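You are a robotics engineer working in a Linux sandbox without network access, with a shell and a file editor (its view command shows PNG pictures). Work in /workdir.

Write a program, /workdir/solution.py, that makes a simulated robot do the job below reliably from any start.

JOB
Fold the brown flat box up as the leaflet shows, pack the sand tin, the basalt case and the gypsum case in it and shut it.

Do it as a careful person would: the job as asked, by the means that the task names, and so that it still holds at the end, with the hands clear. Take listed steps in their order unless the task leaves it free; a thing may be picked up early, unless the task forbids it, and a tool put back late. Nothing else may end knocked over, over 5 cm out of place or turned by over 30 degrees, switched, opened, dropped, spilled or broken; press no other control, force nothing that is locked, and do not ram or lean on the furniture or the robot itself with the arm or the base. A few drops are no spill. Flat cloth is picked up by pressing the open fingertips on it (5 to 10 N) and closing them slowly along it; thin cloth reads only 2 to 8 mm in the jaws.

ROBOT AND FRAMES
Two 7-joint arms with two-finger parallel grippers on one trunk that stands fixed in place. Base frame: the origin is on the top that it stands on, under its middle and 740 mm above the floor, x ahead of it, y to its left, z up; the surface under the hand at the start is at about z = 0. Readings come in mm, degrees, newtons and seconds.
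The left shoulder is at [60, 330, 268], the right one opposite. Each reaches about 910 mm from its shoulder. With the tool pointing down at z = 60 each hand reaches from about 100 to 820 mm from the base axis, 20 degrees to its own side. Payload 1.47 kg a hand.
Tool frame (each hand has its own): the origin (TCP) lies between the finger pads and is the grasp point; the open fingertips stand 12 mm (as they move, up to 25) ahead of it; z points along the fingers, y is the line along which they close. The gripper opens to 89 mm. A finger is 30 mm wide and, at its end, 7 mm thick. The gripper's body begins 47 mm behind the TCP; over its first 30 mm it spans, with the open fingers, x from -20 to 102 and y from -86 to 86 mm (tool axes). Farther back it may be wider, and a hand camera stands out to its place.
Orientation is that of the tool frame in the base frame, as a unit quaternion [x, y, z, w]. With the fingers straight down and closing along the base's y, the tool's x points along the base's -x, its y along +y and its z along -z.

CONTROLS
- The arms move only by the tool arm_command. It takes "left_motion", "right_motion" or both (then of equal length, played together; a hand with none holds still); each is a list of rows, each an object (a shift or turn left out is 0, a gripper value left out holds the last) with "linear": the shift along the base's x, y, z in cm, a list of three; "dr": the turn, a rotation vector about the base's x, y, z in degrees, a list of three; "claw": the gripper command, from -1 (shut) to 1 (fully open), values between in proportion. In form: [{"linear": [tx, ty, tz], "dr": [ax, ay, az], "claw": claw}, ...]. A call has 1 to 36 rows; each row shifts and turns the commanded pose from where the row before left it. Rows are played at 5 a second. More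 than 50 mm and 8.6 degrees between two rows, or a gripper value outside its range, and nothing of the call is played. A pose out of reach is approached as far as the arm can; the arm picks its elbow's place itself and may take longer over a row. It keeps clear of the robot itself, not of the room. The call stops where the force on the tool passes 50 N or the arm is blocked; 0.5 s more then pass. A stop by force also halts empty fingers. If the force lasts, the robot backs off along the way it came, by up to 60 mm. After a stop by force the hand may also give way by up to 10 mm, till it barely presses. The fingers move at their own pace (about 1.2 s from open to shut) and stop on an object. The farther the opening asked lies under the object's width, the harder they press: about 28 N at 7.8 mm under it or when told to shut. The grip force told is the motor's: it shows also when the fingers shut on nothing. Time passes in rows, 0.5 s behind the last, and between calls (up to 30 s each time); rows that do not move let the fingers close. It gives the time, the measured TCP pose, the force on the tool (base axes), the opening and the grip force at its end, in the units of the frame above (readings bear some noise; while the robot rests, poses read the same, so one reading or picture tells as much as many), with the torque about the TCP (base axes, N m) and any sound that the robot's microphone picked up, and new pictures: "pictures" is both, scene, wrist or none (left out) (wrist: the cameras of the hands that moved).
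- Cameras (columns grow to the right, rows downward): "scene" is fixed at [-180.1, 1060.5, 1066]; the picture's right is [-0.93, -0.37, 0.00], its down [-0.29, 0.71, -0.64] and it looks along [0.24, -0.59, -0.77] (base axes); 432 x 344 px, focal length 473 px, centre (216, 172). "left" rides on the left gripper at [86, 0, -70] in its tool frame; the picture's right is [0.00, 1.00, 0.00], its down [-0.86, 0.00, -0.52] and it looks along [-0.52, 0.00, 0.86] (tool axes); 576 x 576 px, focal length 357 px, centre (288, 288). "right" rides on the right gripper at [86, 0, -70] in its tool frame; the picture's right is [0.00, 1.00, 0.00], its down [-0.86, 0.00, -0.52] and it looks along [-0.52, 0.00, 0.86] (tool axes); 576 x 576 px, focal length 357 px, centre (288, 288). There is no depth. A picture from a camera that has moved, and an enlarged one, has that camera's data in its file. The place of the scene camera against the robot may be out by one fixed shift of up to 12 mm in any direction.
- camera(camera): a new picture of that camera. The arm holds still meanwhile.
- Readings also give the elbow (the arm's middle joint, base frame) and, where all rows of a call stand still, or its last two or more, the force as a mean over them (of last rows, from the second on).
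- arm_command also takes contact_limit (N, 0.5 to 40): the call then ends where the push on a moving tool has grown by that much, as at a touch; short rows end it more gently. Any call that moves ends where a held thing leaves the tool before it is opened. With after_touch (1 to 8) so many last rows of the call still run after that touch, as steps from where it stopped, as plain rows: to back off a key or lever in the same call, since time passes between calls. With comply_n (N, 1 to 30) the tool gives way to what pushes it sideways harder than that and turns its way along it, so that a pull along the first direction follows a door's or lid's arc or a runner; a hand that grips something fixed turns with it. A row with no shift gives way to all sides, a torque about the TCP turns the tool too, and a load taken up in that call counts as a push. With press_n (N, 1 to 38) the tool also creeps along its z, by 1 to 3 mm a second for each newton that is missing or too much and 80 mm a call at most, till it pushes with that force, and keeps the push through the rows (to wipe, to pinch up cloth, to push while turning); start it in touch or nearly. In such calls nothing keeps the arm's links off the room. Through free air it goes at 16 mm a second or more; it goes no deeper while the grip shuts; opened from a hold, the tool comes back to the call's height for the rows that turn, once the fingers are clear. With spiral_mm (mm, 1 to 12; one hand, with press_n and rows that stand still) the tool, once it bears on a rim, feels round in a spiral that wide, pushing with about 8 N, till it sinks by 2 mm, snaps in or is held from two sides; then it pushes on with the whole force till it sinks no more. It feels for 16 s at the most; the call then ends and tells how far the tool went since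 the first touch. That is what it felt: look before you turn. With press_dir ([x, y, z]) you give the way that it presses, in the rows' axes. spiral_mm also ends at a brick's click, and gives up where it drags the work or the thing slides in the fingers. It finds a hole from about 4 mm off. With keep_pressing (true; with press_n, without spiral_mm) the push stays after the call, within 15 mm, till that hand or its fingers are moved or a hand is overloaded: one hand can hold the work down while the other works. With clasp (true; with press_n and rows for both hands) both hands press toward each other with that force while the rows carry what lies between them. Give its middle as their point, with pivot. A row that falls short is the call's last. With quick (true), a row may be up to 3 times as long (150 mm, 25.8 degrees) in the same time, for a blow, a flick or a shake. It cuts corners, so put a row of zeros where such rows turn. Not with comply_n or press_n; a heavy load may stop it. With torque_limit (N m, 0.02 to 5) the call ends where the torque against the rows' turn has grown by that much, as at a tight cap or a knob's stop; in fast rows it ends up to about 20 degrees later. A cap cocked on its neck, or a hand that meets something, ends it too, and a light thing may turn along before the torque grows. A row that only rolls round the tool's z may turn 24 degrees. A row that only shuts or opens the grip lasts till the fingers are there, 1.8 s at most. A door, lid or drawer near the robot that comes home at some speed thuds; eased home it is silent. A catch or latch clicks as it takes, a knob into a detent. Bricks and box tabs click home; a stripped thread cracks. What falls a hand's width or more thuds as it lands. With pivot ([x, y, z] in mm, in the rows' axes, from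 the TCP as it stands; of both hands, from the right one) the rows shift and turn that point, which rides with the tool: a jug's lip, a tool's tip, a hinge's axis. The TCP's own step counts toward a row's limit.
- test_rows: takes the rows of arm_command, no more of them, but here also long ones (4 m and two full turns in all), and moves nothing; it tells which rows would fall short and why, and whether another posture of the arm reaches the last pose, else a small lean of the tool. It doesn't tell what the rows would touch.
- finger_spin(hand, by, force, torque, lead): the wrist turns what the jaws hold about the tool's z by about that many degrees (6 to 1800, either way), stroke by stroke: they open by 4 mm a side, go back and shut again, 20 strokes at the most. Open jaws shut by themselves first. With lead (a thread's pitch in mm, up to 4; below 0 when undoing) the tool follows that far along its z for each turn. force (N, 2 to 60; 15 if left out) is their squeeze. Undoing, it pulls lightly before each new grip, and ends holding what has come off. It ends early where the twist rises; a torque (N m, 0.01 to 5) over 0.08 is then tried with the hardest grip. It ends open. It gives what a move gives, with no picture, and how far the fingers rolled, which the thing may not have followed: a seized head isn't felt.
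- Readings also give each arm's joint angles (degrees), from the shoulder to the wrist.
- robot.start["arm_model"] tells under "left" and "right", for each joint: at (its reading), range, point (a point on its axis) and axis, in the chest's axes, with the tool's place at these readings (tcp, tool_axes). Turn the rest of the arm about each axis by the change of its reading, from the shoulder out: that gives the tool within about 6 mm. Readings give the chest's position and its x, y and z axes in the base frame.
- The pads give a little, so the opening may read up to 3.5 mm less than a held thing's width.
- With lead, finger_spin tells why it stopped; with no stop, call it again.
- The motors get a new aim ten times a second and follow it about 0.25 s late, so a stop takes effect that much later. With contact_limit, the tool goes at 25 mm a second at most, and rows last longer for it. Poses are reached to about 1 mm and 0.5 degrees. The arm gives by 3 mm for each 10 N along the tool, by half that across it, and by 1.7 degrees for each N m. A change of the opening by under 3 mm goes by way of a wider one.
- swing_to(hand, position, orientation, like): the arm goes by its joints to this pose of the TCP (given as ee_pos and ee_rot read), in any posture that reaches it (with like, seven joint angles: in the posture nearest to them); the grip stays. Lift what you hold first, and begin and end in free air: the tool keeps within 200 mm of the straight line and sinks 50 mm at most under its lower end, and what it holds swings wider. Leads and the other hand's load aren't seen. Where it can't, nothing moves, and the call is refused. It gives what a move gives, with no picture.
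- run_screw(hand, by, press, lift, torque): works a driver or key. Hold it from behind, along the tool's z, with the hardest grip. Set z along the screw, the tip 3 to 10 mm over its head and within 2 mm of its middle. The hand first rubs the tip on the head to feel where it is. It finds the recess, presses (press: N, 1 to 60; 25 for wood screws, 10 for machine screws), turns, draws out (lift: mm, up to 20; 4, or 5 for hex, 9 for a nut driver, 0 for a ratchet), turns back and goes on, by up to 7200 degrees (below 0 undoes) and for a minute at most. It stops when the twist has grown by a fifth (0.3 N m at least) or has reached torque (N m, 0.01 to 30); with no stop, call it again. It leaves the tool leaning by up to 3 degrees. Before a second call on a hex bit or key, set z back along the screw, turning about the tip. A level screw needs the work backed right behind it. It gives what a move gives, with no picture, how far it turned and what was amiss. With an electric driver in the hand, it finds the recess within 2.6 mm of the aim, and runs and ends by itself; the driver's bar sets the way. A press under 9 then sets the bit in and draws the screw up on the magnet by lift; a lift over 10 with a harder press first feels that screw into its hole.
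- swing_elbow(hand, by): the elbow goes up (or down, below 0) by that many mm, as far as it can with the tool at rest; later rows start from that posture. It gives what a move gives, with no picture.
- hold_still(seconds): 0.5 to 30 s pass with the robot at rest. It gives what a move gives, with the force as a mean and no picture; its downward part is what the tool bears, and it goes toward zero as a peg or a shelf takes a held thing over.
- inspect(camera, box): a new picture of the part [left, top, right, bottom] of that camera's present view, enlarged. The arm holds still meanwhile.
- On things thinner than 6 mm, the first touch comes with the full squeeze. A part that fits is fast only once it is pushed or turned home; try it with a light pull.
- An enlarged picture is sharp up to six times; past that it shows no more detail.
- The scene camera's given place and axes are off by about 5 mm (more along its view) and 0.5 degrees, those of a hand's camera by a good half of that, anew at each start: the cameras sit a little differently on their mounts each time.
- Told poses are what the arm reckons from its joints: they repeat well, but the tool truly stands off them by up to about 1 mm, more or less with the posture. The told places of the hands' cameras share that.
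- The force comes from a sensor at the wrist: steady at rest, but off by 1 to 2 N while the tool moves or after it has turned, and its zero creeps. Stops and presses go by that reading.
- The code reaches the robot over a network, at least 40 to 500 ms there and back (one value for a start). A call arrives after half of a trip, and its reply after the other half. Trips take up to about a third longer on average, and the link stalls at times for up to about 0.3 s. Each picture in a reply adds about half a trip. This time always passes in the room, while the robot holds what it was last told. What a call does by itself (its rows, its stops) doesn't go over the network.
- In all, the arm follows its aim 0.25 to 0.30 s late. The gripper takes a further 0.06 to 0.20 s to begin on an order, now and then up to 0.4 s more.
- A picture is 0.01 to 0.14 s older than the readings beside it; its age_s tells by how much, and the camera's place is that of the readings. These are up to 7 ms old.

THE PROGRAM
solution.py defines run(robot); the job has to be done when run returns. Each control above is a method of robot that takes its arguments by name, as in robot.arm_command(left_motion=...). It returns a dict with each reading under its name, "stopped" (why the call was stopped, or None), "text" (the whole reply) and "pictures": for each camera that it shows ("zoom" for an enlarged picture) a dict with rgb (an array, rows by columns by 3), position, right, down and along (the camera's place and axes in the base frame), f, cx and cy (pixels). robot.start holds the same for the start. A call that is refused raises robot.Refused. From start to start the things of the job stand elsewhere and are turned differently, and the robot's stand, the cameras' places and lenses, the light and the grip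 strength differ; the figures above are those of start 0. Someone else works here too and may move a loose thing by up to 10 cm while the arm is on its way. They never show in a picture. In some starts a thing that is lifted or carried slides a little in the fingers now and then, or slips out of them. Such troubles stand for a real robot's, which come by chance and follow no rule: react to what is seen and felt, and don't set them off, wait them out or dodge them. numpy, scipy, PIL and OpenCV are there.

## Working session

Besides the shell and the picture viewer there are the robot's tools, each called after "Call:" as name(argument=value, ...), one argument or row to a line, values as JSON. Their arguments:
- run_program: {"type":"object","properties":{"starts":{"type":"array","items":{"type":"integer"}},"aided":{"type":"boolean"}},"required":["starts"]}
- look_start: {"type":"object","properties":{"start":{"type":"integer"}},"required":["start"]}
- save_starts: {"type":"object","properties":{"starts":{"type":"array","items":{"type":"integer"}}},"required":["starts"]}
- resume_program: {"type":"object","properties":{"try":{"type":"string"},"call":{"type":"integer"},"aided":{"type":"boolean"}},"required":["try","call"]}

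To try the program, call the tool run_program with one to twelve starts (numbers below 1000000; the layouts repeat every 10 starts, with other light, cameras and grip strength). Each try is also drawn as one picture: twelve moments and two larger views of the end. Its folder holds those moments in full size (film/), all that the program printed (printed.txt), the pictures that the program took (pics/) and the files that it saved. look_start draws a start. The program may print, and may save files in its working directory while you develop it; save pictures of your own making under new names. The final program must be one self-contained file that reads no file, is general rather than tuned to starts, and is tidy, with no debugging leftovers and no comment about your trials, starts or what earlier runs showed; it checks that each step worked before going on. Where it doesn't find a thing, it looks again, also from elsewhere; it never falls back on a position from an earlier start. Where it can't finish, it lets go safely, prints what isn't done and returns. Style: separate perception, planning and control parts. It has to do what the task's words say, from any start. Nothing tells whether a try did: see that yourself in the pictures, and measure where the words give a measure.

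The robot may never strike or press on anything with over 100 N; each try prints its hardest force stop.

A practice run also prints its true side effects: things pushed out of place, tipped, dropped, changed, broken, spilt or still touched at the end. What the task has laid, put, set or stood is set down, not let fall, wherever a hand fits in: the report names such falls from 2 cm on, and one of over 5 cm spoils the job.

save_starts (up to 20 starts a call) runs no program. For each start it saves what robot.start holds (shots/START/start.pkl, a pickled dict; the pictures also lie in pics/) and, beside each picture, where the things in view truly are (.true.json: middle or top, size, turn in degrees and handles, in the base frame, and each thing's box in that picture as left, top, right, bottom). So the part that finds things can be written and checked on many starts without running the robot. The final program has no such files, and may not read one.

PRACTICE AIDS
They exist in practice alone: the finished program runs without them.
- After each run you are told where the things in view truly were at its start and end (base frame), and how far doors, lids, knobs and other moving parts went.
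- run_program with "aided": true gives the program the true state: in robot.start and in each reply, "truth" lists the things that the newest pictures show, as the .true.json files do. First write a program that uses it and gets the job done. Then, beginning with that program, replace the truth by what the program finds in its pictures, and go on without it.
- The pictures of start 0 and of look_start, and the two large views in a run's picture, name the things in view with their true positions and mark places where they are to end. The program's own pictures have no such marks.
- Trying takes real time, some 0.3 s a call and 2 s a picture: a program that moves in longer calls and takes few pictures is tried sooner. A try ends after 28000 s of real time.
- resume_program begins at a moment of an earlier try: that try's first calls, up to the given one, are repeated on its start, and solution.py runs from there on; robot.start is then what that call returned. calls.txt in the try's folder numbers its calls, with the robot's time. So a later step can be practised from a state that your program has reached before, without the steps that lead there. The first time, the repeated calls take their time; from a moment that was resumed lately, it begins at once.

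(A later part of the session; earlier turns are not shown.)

Call:
run_program(
  starts=[170,171,172,173,174,175,176,177,178,179],
)

```text
start 170: the program ran to its end; ended at 1425 s after 562 calls; force stops 0; side effects: none; picture: runs/063_start170/film.png
truly, at the start (base frame, mm): brown flat box middle [269.0, 303.0, 2.0], turned 173.0 degrees; sand tin middle [100.0, 551.0, 10.0], turned -158.0 degrees; basalt case middle [303.0, 534.0, 10.0], turned -99.0 degrees; gypsum case middle [-1.0, 476.0, 10.0], turned -138.0 degrees; box leaflet middle [515.0, 279.0, 133.0], turned -91.0 degrees; brown flat box left front ear middle [399.0, 410.0, 2.0], turned to -0.0 degrees (shut 90.0, open 0.0); brown flat box inner wall middle [291.0, 477.0, 2.0], turned to -0.0 degrees (shut 90.0, open 0.0); brown flat box wall top middle [288.0, 450.0, 2.0], turned to -0.0 degrees (shut 90.0, open 0.0); brown flat box front wall middle [284.0, 423.0, 2.0], turned to -0.0 degrees (shut 90.0, open 0.0); brown flat box left side middle [384.0, 288.0, 2.0], turned to 0.0 degrees (shut 90.0, open 0.0); brown flat box left lid wing middle [344.0, 52.0, 2.0], turned to 0.0 degrees (shut 90.0, open 0.0); brown flat box left back ear middle [368.0, 169.0, 2.0], turned to 0.0 degrees (shut 90.0, open 0.0); brown flat box lid middle [239.0, 68.0, 2.0], turned to 0.0 degrees (shut 90.0, open 0.0); brown flat box lid flap middle [225.0, -42.0, 2.0], turned to 0.0 degrees (shut 90.0, open 0.0); brown flat box back wall middle [254.0, 183.0, 2.0], turned to -0.0 degrees (shut 90.0, open 0.0); brown flat box right side middle [154.0, 317.0, 2.0], turned to 0.0 degrees (shut 90.0, open 0.0)
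truly, at the end (base frame, mm): brown flat box inside top [286.0, 84.0, 3.0], turned -179.0 degrees; brown flat box wall top middle [284.0, 179.0, 50.0], turned to 81.1 degrees (shut 90.0, open 0.0); brown flat box inner wall middle [284.0, 175.0, 27.0], turned to 98.0 degrees (shut 90.0, open 0.0); brown flat box back wall middle [288.0, -11.0, 26.0], turned to 90.5 degrees (shut 90.0, open 0.0); brown flat box front wall middle [284.0, 182.0, 26.0], turned to 89.5 degrees (shut 90.0, open 0.0); brown flat box lid middle [286.0, 81.0, 46.0], turned to 91.6 degrees (shut 90.0, open 0.0); box leaflet middle [515.0, 279.0, 133.0], turned -91.0 degrees; brown flat box left lid wing middle [374.0, 86.0, 27.0], turned to 87.8 degrees (shut 90.0, open 0.0); brown flat box right lid wing middle [198.0, 82.0, 27.0], turned to 87.8 degrees (shut 90.0, open 0.0); brown flat box left side middle [378.0, 88.0, 26.0], turned to 89.9 degrees (shut 90.0, open 0.0); brown flat box right side middle [194.0, 83.0, 26.0], turned to 89.8 degrees (shut 90.0, open 0.0)
truly, parts that move: brown flat box left front ear turns from 90 (shut) to 0 (open) degrees: -0 at the start, -27.9 to 166.1 on the way, 89.6 at the end; brown flat box inner wall turns from 90 (shut) to 0 (open) degrees: -0 at the start, -0 to 109 on the way, 98 at the end; brown flat box wall top turns from 90 (shut) to 0 (open) degrees: -0 at the start, -0 to 97.2 on the way, 81.1 at the end; brown flat box front wall turns from 90 (shut) to 0 (open) degrees: -0 at the start, -0.1 to 90.5 on the way, 89.5 at the end; brown flat box left side turns from 90 (shut) to 0 (open) degrees: 0 at the start, 0 to 146.5 on the way, 89.9 at the end; brown flat box left lid wing turns from 90 (shut) to 0 (open) degrees: 0 at the start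, 0 to 120.8 on the way, 87.8 at the end; brown flat box left back ear turns from 90 (shut) to 0 (open) degrees: 0 at the start, -27.9 to 168.6 on the way, 90 at the end; brown flat box lid turns from 90 (shut) to 0 (open) degrees: 0 at the start, -1 to 91.6 on the way, 91.6 at the end
Setback: the fingers have no proper hold on the sample
The box is folded, packed and shut.

start 171: the program ran to its end; ended at 1457 s after 600 calls; force stops 0; side effects: none; picture: runs/063_start171/film.png
truly, at the start (base frame, mm): brown flat box middle [97.0, 167.0, 2.0], turned 4.0 degrees; sand tin middle [22.0, -116.0, 10.0], turned -17.0 degrees; brown flat box inside top [97.0, 169.0, 3.0], turned 4.0 degrees; basalt case middle [232.0, -152.0, 10.0], turned 60.0 degrees; gypsum case middle [121.0, -150.0, 10.0], turned 87.0 degrees; brown flat box right side middle [213.0, 176.0, 2.0], turned to 0.0 degrees (shut 90.0, open 0.0); brown flat box right back ear middle [204.0, 295.0, 2.0], turned to 0.0 degrees (shut 90.0, open 0.0); brown flat box right front ear middle [221.0, 53.0, 2.0], turned to -0.0 degrees (shut 90.0, open 0.0); brown flat box inner wall middle [110.0, -7.0, 2.0], turned to 0.0 degrees (shut 90.0, open 0.0); brown flat box right lid wing middle [185.0, 414.0, 2.0], turned to 0.0 degrees (shut 90.0, open 0.0); brown flat box wall top middle [108.0, 19.0, 2.0], turned to -0.0 degrees (shut 90.0, open 0.0); brown flat box front wall middle [106.0, 47.0, 2.0], turned to -0.0 degrees (shut 90.0, open 0.0); brown flat box back wall middle [88.0, 288.0, 2.0], turned to -0.0 degrees (shut 90.0, open 0.0)
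truly, at the end (base frame, mm): brown flat box inside top [226.0, -40.0, 3.0], turned 4.0 degrees; brown flat box wall top middle [233.0, -135.0, 50.0], turned to 81.5 degrees (shut 90.0, open 0.0); brown flat box inner wall middle [232.0, -131.0, 27.0], turned to 97.6 degrees (shut 90.0, open 0.0); brown flat box front wall middle [233.0, -138.0, 26.0], turned to 89.5 degrees (shut 90.0, open 0.0); brown flat box back wall middle [219.0, 55.0, 26.0], turned to 90.5 degrees (shut 90.0, open 0.0); brown flat box lid middle [225.0, -37.0, 46.0], turned to 91.6 degrees (shut 90.0, open 0.0); brown flat box right lid wing middle [313.0, -33.0, 27.0], turned to 87.8 degrees (shut 90.0, open 0.0); brown flat box left lid wing middle [138.0, -46.0, 27.0], turned to 87.8 degrees (shut 90.0, open 0.0); brown flat box left side middle [134.0, -48.0, 26.0], turned to 89.4 degrees (shut 90.0, open 0.0); brown flat box right side middle [317.0, -35.0, 26.0], turned to 89.8 degrees (shut 90.0, open 0.0)
truly, parts that move: brown flat box right side turns from 90 (shut) to 0 (open) degrees: 0 at the start, 0 to 146.5 on the way, 89.8 at the end; brown flat box right back ear turns from 90 (shut) to 0 (open) degrees: 0 at the start, -27.9 to 167.2 on the way, 90 at the end; brown flat box right front ear turns from 90 (shut) to 0 (open) degrees: -0 at the start, -27.9 to 167.6 on the way, 89.6 at the end; brown flat box inner wall turns from 90 (shut) to 0 (open) degrees: 0 at the start, 0 to 108.7 on the way, 97.6 at the end; brown flat box right lid wing turns from 90 (shut) to 0 (open) degrees: 0 at the start, -1.1 to 121.9 on the way, 87.8 at the end; brown flat box wall top turns from 90 (shut) to 0 (open) degrees: -0 at the start, -0 to 97.3 on the way, 81.5 at the end; brown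 flat box front wall turns from 90 (shut) to 0 (open) degrees: -0 at the start, -0.1 to 90.5 on the way, 89.5 at the end; brown flat box back wall turns from 90 (shut) to 0 (open) degrees: -0 at the start, -0.2 to 90.5 on the way, 90.5 at the end
The box is folded, packed and shut.

start 172: the program ran to its end; ended at 1694 s after 747 calls; force stops 0; side effects: none; picture: runs/063_start172/film.png
truly, at the start (base frame, mm): brown flat box middle [127.0, -156.0, 2.0], turned 176.0 degrees; sand tin middle [253.0, 82.0, 10.0], turned -75.0 degrees; brown flat box inside top [127.0, -158.0, 3.0], turned 176.0 degrees; basalt case middle [144.0, 137.0, 10.0], turned 160.0 degrees; gypsum case middle [148.0, 239.0, 10.0], turned 36.0 degrees; box leaflet middle [421.0, -145.0, 133.0], turned -85.0 degrees; brown flat box left side middle [242.0, -165.0, 2.0], turned to 0.0 degrees (shut 90.0, open 0.0); brown flat box left front ear middle [251.0, -43.0, 2.0], turned to -0.0 degrees (shut 90.0, open 0.0); brown flat box left back ear middle [233.0, -285.0, 2.0], turned to 0.0 degrees (shut 90.0, open 0.0); brown flat box left lid wing middle [215.0, -403.0, 2.0], turned to 0.0 degrees (shut 90.0, open 0.0); brown flat box front wall middle [136.0, -36.0, 2.0], turned to -0.0 degrees (shut 90.0, open 0.0); brown flat box back wall middle [118.0, -277.0, 2.0], turned to -0.0 degrees (shut 90.0, open 0.0); brown flat box wall top middle [138.0, -9.0, 2.0], turned to -0.0 degrees (shut 90.0, open 0.0); brown flat box inner wall middle [140.0, 18.0, 2.0], turned to 0.0 degrees (shut 90.0, open 0.0)
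truly, at the end (base frame, mm): brown flat box inside top [192.0, 67.0, 3.0], turned 179.0 degrees; brown flat box wall top middle [193.0, 162.0, 50.0], turned to 81.9 degrees (shut 90.0, open 0.0); brown flat box inner wall middle [193.0, 158.0, 27.0], turned to 97.2 degrees (shut 90.0, open 0.0); brown flat box back wall middle [191.0, -28.0, 26.0], turned to 90.5 degrees (shut 90.0, open 0.0); brown flat box front wall middle [194.0, 165.0, 26.0], turned to 89.5 degrees (shut 90.0, open 0.0); brown flat box lid middle [192.0, 64.0, 46.0], turned to 91.6 degrees (shut 90.0, open 0.0); box leaflet middle [421.0, -145.0, 133.0], turned -85.0 degrees; brown flat box left lid wing middle [280.0, 66.0, 27.0], turned to 87.8 degrees (shut 90.0, open 0.0); brown flat box left side middle [284.0, 68.0, 26.0], turned to 89.4 degrees (shut 90.0, open 0.0); brown flat box right lid wing middle [105.0, 68.0, 27.0], turned to 87.8 degrees (shut 90.0, open 0.0); brown flat box right side middle [101.0, 70.0, 26.0], turned to 89.4 degrees (shut 90.0, open 0.0)
truly, parts that move: brown flat box left side turns from 90 (shut) to 0 (open) degrees: 0 at the start, 0 to 146.7 on the way, 89.4 at the end; brown flat box left front ear turns from 90 (shut) to 0 (open) degrees: -0 at the start, -27.9 to 166.9 on the way, 89.6 at the end; brown flat box left back ear turns from 90 (shut) to 0 (open) degrees: 0 at the start, -27.9 to 167.5 on the way, 90 at the end; brown flat box left lid wing turns from 90 (shut) to 0 (open) degrees: 0 at the start, 0 to 120 on the way, 87.8 at the end; brown flat box front wall turns from 90 (shut) to 0 (open) degrees: -0 at the start, -0.1 to 90.5 on the way, 89.5 at the end; brown flat box back wall turns from 90 (shut) to 0 (open) degrees: -0 at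 the start, -0.3 to 90.5 on the way, 90.5 at the end; brown flat box wall top turns from 90 (shut) to 0 (open) degrees: -0 at the start, -0 to 97.6 on the way, 81.9 at the end; brown flat box inner wall turns from 90 (shut) to 0 (open) degrees: 0 at the start, 0 to 109.7 on the way, 97.2 at the end
Setback: the fingers have no proper hold on the sample
The box is folded, packed and shut.

start 173: the program ran to its end; ended at 1765 s after 787 calls; force stops 1, the hardest at 50 N; side effects: none; picture: runs/063_start173/film.png
truly, at the start (base frame, mm): brown flat box middle [132.0, 162.0, 2.0], turned 1.0 degrees; sand tin middle [191.0, -115.0, 10.0], turned -119.0 degrees; brown flat box inside top [132.0, 164.0, 3.0], turned 1.0 degrees; gypsum case middle [45.0, -111.0, 10.0], turned -90.0 degrees; brown flat box right side middle [248.0, 164.0, 2.0], turned to 0.0 degrees (shut 90.0, open 0.0); brown flat box right back ear middle [246.0, 284.0, 2.0], turned to 0.0 degrees (shut 90.0, open 0.0); brown flat box right front ear middle [249.0, 41.0, 2.0], turned to -0.0 degrees (shut 90.0, open 0.0); brown flat box right lid wing middle [235.0, 403.0, 2.0], turned to 0.0 degrees (shut 90.0, open 0.0); brown flat box back wall middle [131.0, 283.0, 2.0], turned to -0.0 degrees (shut 90.0, open 0.0); brown flat box inner wall middle [134.0, -13.0, 2.0], turned to 0.0 degrees (shut 90.0, open 0.0); brown flat box wall top middle [134.0, 14.0, 2.0], turned to -0.0 degrees (shut 90.0, open 0.0); brown flat box front wall middle [133.0, 42.0, 2.0], turned to -0.0 degrees (shut 90.0, open 0.0); brown flat box lid middle [129.0, 399.0, 2.0], turned to 0.0 degrees (shut 90.0, open 0.0)
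truly, at the end (base frame, mm): brown flat box inside top [229.0, -41.0, 3.0], turned 0.0 degrees; brown flat box wall top middle [229.0, -136.0, 50.0], turned to 81.5 degrees (shut 90.0, open 0.0); brown flat box back wall middle [229.0, 54.0, 26.0], turned to 90.5 degrees (shut 90.0, open 0.0); brown flat box inner wall middle [229.0, -133.0, 27.0], turned to 97.6 degrees (shut 90.0, open 0.0); brown flat box front wall middle [229.0, -140.0, 26.0], turned to 89.5 degrees (shut 90.0, open 0.0); brown flat box lid middle [229.0, -38.0, 46.0], turned to 91.6 degrees (shut 90.0, open 0.0); brown flat box lid flap middle [229.0, -128.0, 23.0], turned to 91.5 degrees (shut 90.0, open 0.0); brown flat box right lid wing middle [317.0, -41.0, 27.0], turned to 87.8 degrees (shut 90.0, open 0.0); brown flat box left lid wing middle [142.0, -41.0, 27.0], turned to 87.8 degrees (shut 90.0, open 0.0); brown flat box right side middle [321.0, -43.0, 26.0], turned to 89.6 degrees (shut 90.0, open 0.0); brown flat box left side middle [138.0, -43.0, 26.0], turned to 89.8 degrees (shut 90.0, open 0.0)
truly, parts that move: brown flat box right side turns from 90 (shut) to 0 (open) degrees: 0 at the start, 0 to 146.4 on the way, 89.6 at the end; brown flat box right back ear turns from 90 (shut) to 0 (open) degrees: 0 at the start, -27.9 to 169.9 on the way, 90 at the end; brown flat box right front ear turns from 90 (shut) to 0 (open) degrees: -0 at the start, -27.9 to 169.5 on the way, 89.6 at the end; brown flat box right lid wing turns from 90 (shut) to 0 (open) degrees: 0 at the start, -0.2 to 122.8 on the way, 87.8 at the end; brown flat box back wall turns from 90 (shut) to 0 (open) degrees: -0 at the start, -0.4 to 90.5 on the way, 90.5 at the end; brown flat box inner wall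 turns from 90 (shut) to 0 (open) degrees: 0 at the start, 0 to 108.8 on the way, 97.6 at the end; brown flat box wall top turns from 90 (shut) to 0 (open) degrees: -0 at the start, -0 to 97.5 on the way, 81.5 at the end; brown flat box front wall turns from 90 (shut) to 0 (open) degrees: -0 at the start, -0.1 to 90.5 on the way, 89.5 at the end
Setback: stopped in row 12 (right hand): the force on the tool passed its limit at 50 N (the readings are from after the stop); the commanded pose is now the measured one
Setback: stopped (left hand): the held thing left the tool; the commanded pose is now the measured one
Setback: the fingers came down on something
Setback: the fingers came down on something
Setback: the fingers came down on something
Setback: the fingers came down on something
Setback: the fingers came down on something
Setback: the fingers came down on something
Setback: the fingers came down on something
Setback: the gypsum case has moved
The box is folded, packed and shut.

start 174: the program ran to its end; ended at 1479 s after 628 calls; force stops 0; side effects: none; picture: runs/063_start174/film.png
truly, at the start (base frame, mm): brown flat box middle [160.0, -158.0, 2.0], turned -177.0 degrees; sand tin middle [330.0, 105.0, 10.0], turned -166.0 degrees; brown flat box inside top [160.0, -159.0, 3.0], turned -177.0 degrees; basalt case middle [28.0, 143.0, 10.0], turned -15.0 degrees; gypsum case middle [178.0, 167.0, 10.0], turned 160.0 degrees; box leaflet middle [456.0, -292.0, 133.0], turned -92.0 degrees; brown flat box left side middle [275.0, -151.0, 2.0], turned to 0.0 degrees (shut 90.0, open 0.0); brown flat box left back ear middle [282.0, -271.0, 2.0], turned to 0.0 degrees (shut 90.0, open 0.0); brown flat box left front ear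 middle [268.0, -29.0, 2.0], turned to -0.0 degrees (shut 90.0, open 0.0); brown flat box left lid wing middle [279.0, -391.0, 2.0], turned to 0.0 degrees (shut 90.0, open 0.0); brown flat box inner wall middle [150.0, 17.0, 2.0], turned to 0.0 degrees (shut 90.0, open 0.0); brown flat box back wall middle [167.0, -278.0, 2.0], turned to -0.0 degrees (shut 90.0, open 0.0); brown flat box front wall middle [153.0, -37.0, 2.0], turned to -0.0 degrees (shut 90.0, open 0.0); brown flat box wall top middle [151.0, -10.0, 2.0], turned to -0.0 degrees (shut 90.0, open 0.0)
truly, at the end (base frame, mm): brown flat box inside top [291.0, 158.0, 3.0], turned -159.0 degrees; brown flat box wall top middle [257.0, 247.0, 50.0], turned to 81.7 degrees (shut 90.0, open 0.0); brown flat box inner wall middle [258.0, 243.0, 27.0], turned to 97.4 degrees (shut 90.0, open 0.0); brown flat box front wall middle [255.0, 250.0, 26.0], turned to 89.5 degrees (shut 90.0, open 0.0); brown flat box back wall middle [326.0, 70.0, 26.0], turned to 90.4 degrees (shut 90.0, open 0.0); brown flat box lid middle [292.0, 155.0, 46.0], turned to 91.6 degrees (shut 90.0, open 0.0); brown flat box lid flap middle [260.0, 240.0, 23.0], turned to 90.7 degrees (shut 90.0, open 0.0); brown flat box left lid wing middle [373.0, 190.0, 27.0], turned to 87.8 degrees (shut 90.0, open 0.0); brown flat box left side middle [376.0, 193.0, 26.0], turned to 89.8 degrees (shut 90.0, open 0.0); brown flat box right lid wing middle [210.0, 126.0, 27.0], turned to 87.8 degrees (shut 90.0, open 0.0); brown flat box right side middle [205.0, 126.0, 26.0], turned to 89.5 degrees (shut 90.0, open 0.0)
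truly, parts that move: brown flat box left side turns from 90 (shut) to 0 (open) degrees: 0 at the start, 0 to 146.9 on the way, 89.8 at the end; brown flat box left back ear turns from 90 (shut) to 0 (open) degrees: 0 at the start, -28.8 to 169.2 on the way, 89.9 at the end; brown flat box left front ear turns from 90 (shut) to 0 (open) degrees: -0 at the start, -28.8 to 168.6 on the way, 89.6 at the end; brown flat box left lid wing turns from 90 (shut) to 0 (open) degrees: 0 at the start, 0 to 117 on the way, 87.8 at the end; brown flat box inner wall turns from 90 (shut) to 0 (open) degrees: 0 at the start, -0.5 to 108.6 on the way, 97.4 at the end; brown flat box back wall turns from 90 (shut) to 0 (open) degrees: -0 at the start, -0.2 to 90.5 on the way, 90.4 at the end; brown flat box front wall turns from 90 (shut) to 0 (open) degrees: -0 at the start, -0.2 to 90.5 on the way, 89.5 at the end; brown flat box wall top turns from 90 (shut) to 0 (open) degrees: -0 at the start, -0.1 to 97.2 on the way, 81.7 at the end
Setback: the edge of the right wing does not come up
The box is folded, packed and shut.

start 175: the program ran to its end; ended at 1616 s after 636 calls; force stops 0; side effects: none; picture: runs/063_start175/film.png
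truly, at the start (base frame, mm): brown flat box middle [163.0, -128.0, 2.0], turned 172.0 degrees; sand tin middle [197.0, 151.0, 10.0], turned 133.0 degrees; basalt case middle [345.0, 206.0, 10.0], turned 99.0 degrees; gypsum case middle [327.0, 106.0, 10.0], turned 52.0 degrees; box leaflet middle [403.0, -230.0, 133.0], turned -94.0 degrees; brown flat box left side middle [277.0, -145.0, 2.0], turned to 0.0 degrees (shut 90.0, open 0.0); brown flat box left front ear middle [295.0, -24.0, 2.0], turned to -0.0 degrees (shut 90.0, open 0.0); brown flat box left back ear middle [260.0, -264.0, 2.0], turned to 0.0 degrees (shut 90.0, open 0.0); brown flat box front wall middle [180.0, -9.0, 2.0], turned to -0.0 degrees (shut 90.0, open 0.0); brown flat box wall top middle [184.0, 18.0, 2.0], turned to -0.0 degrees (shut 90.0, open 0.0); brown flat box inner wall middle [188.0, 45.0, 2.0], turned to 0.0 degrees (shut 90.0, open 0.0); brown flat box back wall middle [146.0, -248.0, 2.0], turned to -0.0 degrees (shut 90.0, open 0.0); brown flat box left lid wing middle [234.0, -380.0, 2.0], turned to 0.0 degrees (shut 90.0, open 0.0); brown flat box right side middle [48.0, -112.0, 2.0], turned to 0.0 degrees (shut 90.0, open 0.0)
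truly, at the end (base frame, mm): brown flat box inside top [308.0, 223.0, 3.0], turned -162.0 degrees; brown flat box wall top middle [279.0, 313.0, 50.0], turned to 81.6 degrees (shut 90.0, open 0.0); brown flat box inner wall middle [280.0, 310.0, 27.0], turned to 97.4 degrees (shut 90.0, open 0.0); brown flat box back wall middle [337.0, 132.0, 26.0], turned to 90.5 degrees (shut 90.0, open 0.0); brown flat box front wall middle [278.0, 316.0, 26.0], turned to 89.5 degrees (shut 90.0, open 0.0); brown flat box lid middle [309.0, 220.0, 46.0], turned to 91.6 degrees (shut 90.0, open 0.0); brown flat box lid flap middle [282.0, 306.0, 23.0], turned to 91.4 degrees (shut 90.0, open 0.0); brown flat box right lid wing middle [225.0, 195.0, 27.0], turned to 87.8 degrees (shut 90.0, open 0.0); brown flat box left lid wing middle [392.0, 249.0, 27.0], turned to 87.8 degrees (shut 90.0, open 0.0); brown flat box right side middle [221.0, 196.0, 26.0], turned to 89.8 degrees (shut 90.0, open 0.0); brown flat box left side middle [395.0, 252.0, 26.0], turned to 89.5 degrees (shut 90.0, open 0.0); box leaflet middle [403.0, -230.0, 133.0], turned -94.0 degrees
truly, parts that move: brown flat box left side turns from 90 (shut) to 0 (open) degrees: 0 at the start, 0 to 146.6 on the way, 89.5 at the end; brown flat box left front ear turns from 90 (shut) to 0 (open) degrees: -0 at the start, -27.9 to 167.9 on the way, 89.6 at the end; brown flat box left back ear turns from 90 (shut) to 0 (open) degrees: 0 at the start, -27.9 to 165.8 on the way, 90 at the end; brown flat box front wall turns from 90 (shut) to 0 (open) degrees: -0 at the start, -0.1 to 90.5 on the way, 89.5 at the end; brown flat box wall top turns from 90 (shut) to 0 (open) degrees: -0 at the start, -0 to 97.3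 on the way, 81.6 at the end; brown flat box inner wall turns from 90 (shut) to 0 (open) degrees: 0 at the start, 0 to 109 on the way, 97.4 at the end; brown flat box back wall turns from 90 (shut) to 0 (open) degrees: -0 at the start, -0.2 to 90.5 on the way, 90.5 at the end; brown flat box left lid wing turns from 90 (shut) to 0 (open) degrees: 0 at the start, 0 to 118.4 on the way, 87.8 at the end
The box is folded, packed and shut.

start 176: the program ran to its end; ended at 1463 s after 625 calls; force stops 0; side effects: none; picture: runs/063_start176/film.png
truly, at the start (base frame, mm): brown flat box middle [211.0, -211.0, 2.0], turned -178.0 degrees; sand tin middle [123.0, 71.0, 10.0], turned 148.0 degrees; brown flat box inside top [211.0, -213.0, 3.0], turned -178.0 degrees; basalt case middle [247.0, 237.0, 10.0], turned 125.0 degrees; gypsum case middle [256.0, 53.0, 10.0], turned 83.0 degrees; box leaflet middle [470.0, -92.0, 133.0], turned -89.0 degrees; brown flat box left side middle [327.0, -208.0, 2.0], turned to 0.0 degrees (shut 90.0, open 0.0); brown flat box left back ear middle [330.0, -328.0, 2.0], turned to 0.0 degrees (shut 90.0, open 0.0); brown flat box left front ear middle [323.0, -85.0, 2.0], turned to -0.0 degrees (shut 90.0, open 0.0); brown flat box left lid wing middle [324.0, -447.0, 2.0], turned to 0.0 degrees (shut 90.0, open 0.0); brown flat box back wall middle [215.0, -332.0, 2.0], turned to -0.0 degrees (shut 90.0, open 0.0); brown flat box front wall middle [207.0, -91.0, 2.0], turned to -0.0 degrees (shut 90.0, open 0.0); brown flat box lid middle [219.0, -448.0, 2.0], turned to 0.0 degrees (shut 90.0, open 0.0); brown flat box wall top middle [206.0, -63.0, 2.0], turned to -0.0 degrees (shut 90.0, open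 0.0); brown flat box inner wall middle [206.0, -36.0, 2.0], turned to 0.0 degrees (shut 90.0, open 0.0); brown flat box right side middle [95.0, -215.0, 2.0], turned to 0.0 degrees (shut 90.0, open 0.0)
truly, at the end (base frame, mm): brown flat box inside top [243.0, 115.0, 3.0], turned -179.0 degrees; brown flat box wall top middle [241.0, 211.0, 50.0], turned to 81.3 degrees (shut 90.0, open 0.0); brown flat box lid middle [243.0, 112.0, 46.0], turned to 91.9 degrees (shut 90.0, open 0.0); brown flat box inner wall middle [241.0, 207.0, 27.0], turned to 97.7 degrees (shut 90.0, open 0.0); brown flat box front wall middle [241.0, 214.0, 26.0], turned to 89.5 degrees (shut 90.0, open 0.0); brown flat box back wall middle [244.0, 21.0, 26.0], turned to 90.2 degrees (shut 90.0, open 0.0); brown flat box lid flap middle [241.0, 203.0, 23.0], turned to 90.3 degrees (shut 90.0, open 0.0); brown flat box right lid wing middle [155.0, 114.0, 27.0], turned to 87.8 degrees (shut 90.0, open 0.0); brown flat box left lid wing middle [330.0, 116.0, 27.0], turned to 87.8 degrees (shut 90.0, open 0.0); brown flat box right side middle [151.0, 116.0, 26.0], turned to 89.7 degrees (shut 90.0, open 0.0); brown flat box left side middle [334.0, 118.0, 26.0], turned to 89.7 degrees (shut 90.0, open 0.0); box leaflet middle [470.0, -92.0, 133.0], turned -89.0 degrees
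truly, parts that move: brown flat box left side turns from 90 (shut) to 0 (open) degrees: 0 at the start, 0 to 146.7 on the way, 89.7 at the end; brown flat box left back ear turns from 90 (shut) to 0 (open) degrees: 0 at the start, -27.9 to 165.2 on the way, 89.7 at the end; brown flat box left front ear turns from 90 (shut) to 0 (open) degrees: -0 at the start, -27.9 to 169.9 on the way, 89.6 at the end; brown flat box left lid wing turns from 90 (shut) to 0 (open) degrees: 0 at the start, 0 to 115.8 on the way, 87.8 at the end; brown flat box back wall turns from 90 (shut) to 0 (open) degrees: -0 at the start, -0.4 to 90.5 on the way, 90.2 at the end; brown flat box front wall turns from 90 (shut) to 0 (open) degrees: -0 at the start, -0.1 to 90.5 on the way, 89.5 at the end; brown flat box lid turns from 90 (shut) to 0 (open) degrees: 0 at the start, -1.1 to 91.9 on the way, 91.9 at the end; brown flat box wall top turns from 90 (shut) to 0 (open) degrees: -0 at the start, -0 to 97.2 on the way, 81.3 at the end
Setback: the fingers came down on something
The box is folded, packed and shut.

start 177: the program ran to its end; ended at 1784 s after 712 calls; force stops 0; side effects: none; picture: runs/063_start177/film.png
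truly, at the start (base frame, mm): brown flat box middle [111.0, -160.0, 2.0], turned -178.0 degrees; sand tin middle [62.0, 203.0, 10.0], turned 41.0 degrees; brown flat box inside top [111.0, -162.0, 3.0], turned -178.0 degrees; basalt case middle [92.0, 103.0, 10.0], turned 75.0 degrees; gypsum case middle [172.0, 257.0, 10.0], turned -92.0 degrees; box leaflet middle [438.0, -207.0, 133.0], turned -78.0 degrees; brown flat box left side middle [227.0, -156.0, 2.0], turned to 0.0 degrees (shut 90.0, open 0.0); brown flat box left front ear middle [222.0, -34.0, 2.0], turned to -0.0 degrees (shut 90.0, open 0.0); brown flat box left back ear middle [231.0, -276.0, 2.0], turned to 0.0 degrees (shut 90.0, open 0.0); brown flat box front wall middle [106.0, -39.0, 2.0], turned to -0.0 degrees (shut 90.0, open 0.0); brown flat box back wall middle [115.0, -281.0, 2.0], turned to -0.0 degrees (shut 90.0, open 0.0); brown flat box left lid wing middle [226.0, -396.0, 2.0], turned to 0.0 degrees (shut 90.0, open 0.0); brown flat box inner wall middle [104.0, 15.0, 2.0], turned to 0.0 degrees (shut 90.0, open 0.0)
truly, at the end (base frame, mm): brown flat box inside top [316.0, 234.0, 3.0], turned -166.0 degrees; brown flat box wall top middle [293.0, 327.0, 50.0], turned to 81.9 degrees (shut 90.0, open 0.0); brown flat box back wall middle [339.0, 142.0, 26.0], turned to 90.3 degrees (shut 90.0, open 0.0); brown flat box inner wall middle [293.0, 323.0, 27.0], turned to 97.1 degrees (shut 90.0, open 0.0); brown flat box lid middle [316.0, 231.0, 46.0], turned to 91.8 degrees (shut 90.0, open 0.0); brown flat box front wall middle [292.0, 330.0, 26.0], turned to 89.5 degrees (shut 90.0, open 0.0); brown flat box right lid wing middle [231.0, 212.0, 27.0], turned to 87.8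 degrees (shut 90.0, open 0.0); brown flat box left lid wing middle [401.0, 255.0, 27.0], turned to 87.8 degrees (shut 90.0, open 0.0); brown flat box right side middle [226.0, 214.0, 26.0], turned to 89.9 degrees (shut 90.0, open 0.0); brown flat box left side middle [404.0, 258.0, 26.0], turned to 89.4 degrees (shut 90.0, open 0.0); box leaflet middle [438.0, -207.0, 133.0], turned -78.0 degrees
truly, parts that move: brown flat box left side turns from 90 (shut) to 0 (open) degrees: 0 at the start, 0 to 146.7 on the way, 89.4 at the end; brown flat box left front ear turns from 90 (shut) to 0 (open) degrees: -0 at the start, -27.9 to 165.8 on the way, 89.6 at the end; brown flat box left back ear turns from 90 (shut) to 0 (open) degrees: 0 at the start, -27.9 to 165.9 on the way, 89.8 at the end; brown flat box front wall turns from 90 (shut) to 0 (open) degrees: -0 at the start, -0.1 to 90.5 on the way, 89.5 at the end; brown flat box back wall turns from 90 (shut) to 0 (open) degrees: -0 at the start, -0.3 to 90.5 on the way, 90.3 at the end; brown flat box left lid wing turns from 90 (shut) to 0 (open) degrees: 0 at the start, 0 to 115.7 on the way, 87.8 at the end; brown flat box inner wall turns from 90 (shut) to 0 (open) degrees: 0 at the start, 0 to 109.1 on the way, 97.1 at the end; brown flat box lid turns from 90 (shut) to 0 (open) degrees: 0 at the start, -1 to 91.8 on the way, 91.8 at the end
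Setback: the fingers came down on something
The box is folded, packed and shut.

start 178: the program ran to its end; ended at 1501 s after 625 calls; force stops 0; side effects: none; picture: runs/063_start178/film.png
truly, at the start (base frame, mm): brown flat box middle [246.0, -167.0, 2.0], turned -179.0 degrees; sand tin middle [15.0, 203.0, 10.0], turned 65.0 degrees; brown flat box inside top [246.0, -169.0, 3.0], turned -179.0 degrees; basalt case middle [39.0, 102.0, 10.0], turned 2.0 degrees; gypsum case middle [172.0, 249.0, 10.0], turned -56.0 degrees; box leaflet middle [483.0, -230.0, 133.0], turned -93.0 degrees; brown flat box left front ear middle [360.0, -43.0, 2.0], turned to -0.0 degrees (shut 90.0, open 0.0); brown flat box left side middle [362.0, -165.0, 2.0], turned to -0.0 degrees (shut 90.0, open 0.0); brown flat box front wall middle [244.0, -47.0, 2.0], turned to 0.0 degrees (shut 90.0, open 0.0); brown flat box wall top middle [244.0, -19.0, 2.0], turned to 0.0 degrees (shut 90.0, open 0.0); brown flat box inner wall middle [243.0, 8.0, 2.0], turned to 0.0 degrees (shut 90.0, open 0.0); brown flat box left back ear middle [364.0, -286.0, 2.0], turned to 0.0 degrees (shut 90.0, open 0.0); brown flat box back wall middle [248.0, -288.0, 2.0], turned to -0.0 degrees (shut 90.0, open 0.0); brown flat box right front ear middle [129.0, -47.0, 2.0], turned to 0.0 degrees (shut 90.0, open 0.0); brown flat box right side middle [131.0, -169.0, 2.0], turned to 0.0 degrees (shut 90.0, open 0.0); brown flat box left lid wing middle [356.0, -405.0, 2.0], turned to 0.0 degrees (shut 90.0, open 0.0)
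truly, at the end (base frame, mm): brown flat box wall top middle [259.0, 176.0, 50.0], turned to 81.4 degrees (shut 90.0, open 0.0); brown flat box lid middle [253.0, 78.0, 48.0], turned to 90.7 degrees (shut 90.0, open 0.0); brown flat box back wall middle [248.0, -14.0, 26.0], turned to 90.5 degrees (shut 90.0, open 0.0); brown flat box inner wall middle [259.0, 172.0, 27.0], turned to 97.7 degrees (shut 90.0, open 0.0); brown flat box front wall middle [259.0, 179.0, 26.0], turned to 89.5 degrees (shut 90.0, open 0.0); brown flat box lid flap middle [259.0, 168.0, 26.0], turned to 90.5 degrees (shut 90.0, open 0.0); brown flat box left lid wing middle [341.0, 75.0, 29.0], turned to 87.8 degrees (shut 90.0, open 0.0); brown flat box right lid wing middle [166.0, 86.0, 29.0], turned to 87.8 degrees (shut 90.0, open 0.0); brown flat box left side middle [345.0, 77.0, 26.0], turned to 89.8 degrees (shut 90.0, open 0.0); brown flat box right side middle [162.0, 88.0, 26.0], turned to 89.8 degrees (shut 90.0, open 0.0); box leaflet middle [483.0, -230.0, 133.0], turned -93.0 degrees
truly, parts that move: brown flat box left front ear turns from 90 (shut) to 0 (open) degrees: -0 at the start, -27.9 to 167.7 on the way, 89.6 at the end; brown flat box left side turns from 90 (shut) to 0 (open) degrees: -0 at the start, -0 to 146.5 on the way, 89.8 at the end; brown flat box front wall turns from 90 (shut) to 0 (open) degrees: 0 at the start, -0.1 to 90.5 on the way, 89.5 at the end; brown flat box wall top turns from 90 (shut) to 0 (open) degrees: 0 at the start, 0 to 97.3 on the way, 81.4 at the end; brown flat box inner wall turns from 90 (shut) to 0 (open) degrees: 0 at the start, 0 to 109.1 on the way, 97.7 at the end; brown flat box left back ear turns from 90 (shut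) to 0 (open) degrees: 0 at the start, -27.9 to 166.9 on the way, 90 at the end; brown flat box back wall turns from 90 (shut) to 0 (open) degrees: -0 at the start, -0.6 to 90.5 on the way, 90.5 at the end; brown flat box right front ear turns from 90 (shut) to 0 (open) degrees: 0 at the start, -29.2 to 168.7 on the way, 89.6 at the end
Setback: the sample has slipped out
Setback: stopped (right hand): the held thing left the tool; the commanded pose is now the measured one
The box is folded, packed and shut.

start 179: the program ran to its end; ended at 1478 s after 580 calls; force stops 0; side effects: none; picture: runs/063_start179/film.png
truly, at the start (base frame, mm): brown flat box middle [171.0, -103.0, 2.0], turned 170.0 degrees; sand tin middle [74.0, 223.0, 10.0], turned 18.0 degrees; brown flat box inside top [171.0, -105.0, 3.0], turned 170.0 degrees; basalt case middle [176.0, 193.0, 10.0], turned -54.0 degrees; gypsum case middle [189.0, 303.0, 10.0], turned -170.0 degrees; box leaflet middle [477.0, -149.0, 133.0], turned -89.0 degrees; brown flat box left front ear middle [306.0, -3.0, 2.0], turned to -0.0 degrees (shut 90.0, open 0.0); brown flat box left side middle [285.0, -124.0, 2.0], turned to 0.0 degrees (shut 90.0, open 0.0); brown flat box front wall middle [192.0, 16.0, 2.0], turned to -0.0 degrees (shut 90.0, open 0.0); brown flat box wall top middle [197.0, 43.0, 2.0], turned to -0.0 degrees (shut 90.0, open 0.0); brown flat box inner wall middle [202.0, 69.0, 2.0], turned to 0.0 degrees (shut 90.0, open 0.0); brown flat box left back ear middle [263.0, -242.0, 2.0], turned to 0.0 degrees (shut 90.0, open 0.0)
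truly, at the end (base frame, mm): brown flat box inside top [258.0, 90.0, 3.0], turned -179.0 degrees; brown flat box wall top middle [256.0, 185.0, 50.0], turned to 81.3 degrees (shut 90.0, open 0.0); brown flat box back wall middle [260.0, -5.0, 26.0], turned to 90.5 degrees (shut 90.0, open 0.0); brown flat box inner wall middle [256.0, 181.0, 27.0], turned to 97.7 degrees (shut 90.0, open 0.0); brown flat box lid middle [258.0, 87.0, 46.0], turned to 91.6 degrees (shut 90.0, open 0.0); brown flat box front wall middle [256.0, 188.0, 26.0], turned to 89.5 degrees (shut 90.0, open 0.0); brown flat box lid flap middle [256.0, 177.0, 23.0], turned to 90.6 degrees (shut 90.0, open 0.0); box leaflet middle [477.0, -149.0, 133.0], turned -89.0 degrees; brown flat box right lid wing middle [171.0, 87.0, 27.0], turned to 87.8 degrees (shut 90.0, open 0.0); brown flat box left lid wing middle [346.0, 91.0, 27.0], turned to 87.8 degrees (shut 90.0, open 0.0); brown flat box right side middle [167.0, 89.0, 26.0], turned to 89.7 degrees (shut 90.0, open 0.0); brown flat box left side middle [350.0, 93.0, 26.0], turned to 89.7 degrees (shut 90.0, open 0.0)
truly, parts that move: brown flat box left front ear turns from 90 (shut) to 0 (open) degrees: -0 at the start, -33.6 to 167.1 on the way, 89.6 at the end; brown flat box left side turns from 90 (shut) to 0 (open) degrees: 0 at the start, 0 to 147.9 on the way, 89.7 at the end; brown flat box front wall turns from 90 (shut) to 0 (open) degrees: -0 at the start, -0.1 to 90.5 on the way, 89.5 at the end; brown flat box wall top turns from 90 (shut) to 0 (open) degrees: -0 at the start, -0 to 97.2 on the way, 81.3 at the end; brown flat box inner wall turns from 90 (shut) to 0 (open) degrees: 0 at the start, 0 to 108.6 on the way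, 97.7 at the end; brown flat box left back ear turns from 90 (shut) to 0 (open) degrees: 0 at the start, -33.6 to 167.8 on the way, 90 at the end; brown flat box back wall turns from 90 (shut) to 0 (open) degrees: -0 at the start, -0.4 to 90.5 on the way, 90.5 at the end; brown flat box left lid wing turns from 90 (shut) to 0 (open) degrees: 0 at the start, -0.1 to 112.6 on the way, 87.8 at the end
The box is folded, packed and shut.
```

```bash
cd /workdir && cp -r src src_063 && cp solution.py final_063.py && md5sum solution.py final_063.py && ls runs | tail -15 && ls runs/063_start173 && ls runs/063_start173/film && ls runs/063_start173/pics | grep png | wc -l && cat runs/063_start173/printed.txt
```

```text
8130d346079bdef02416418475571f50  solution.py
8130d346079bdef02416418475571f50  final_063.py
061_start166
061_start167
061_start168
061_start169
062_start165
063_start170
063_start171
063_start172
063_start173
063_start174
063_start175
063_start176
063_start177
063_start178
063_start179
calls.txt
film
film.png
pics
printed.txt
solution.py
00_0s.png
01_34s.png
02_124s.png
03_183s.png
04_290s.png
05_406s.png
06_639s.png
07_879s.png
08_1084s.png
09_1283s.png
10_1579s.png
11_1765s.png
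144
Setback: stopped in row 12 (right hand): the force on the tool passed its limit at 50 N (the readings are from after the stop); the commanded pose is now the measured one
Setback: stopped (left hand): the held thing left the tool; the commanded pose is now the measured one
Setback: the fingers came down on something
Setback: the fingers came down on something
Setback: the fingers came down on something
Setback: the fingers came down on something
Setback: the fingers came down on something
Setback: the fingers came down on something
Setback: the fingers came down on something
Setback: the gypsum case has moved
The box is folded, packed and shut.
```

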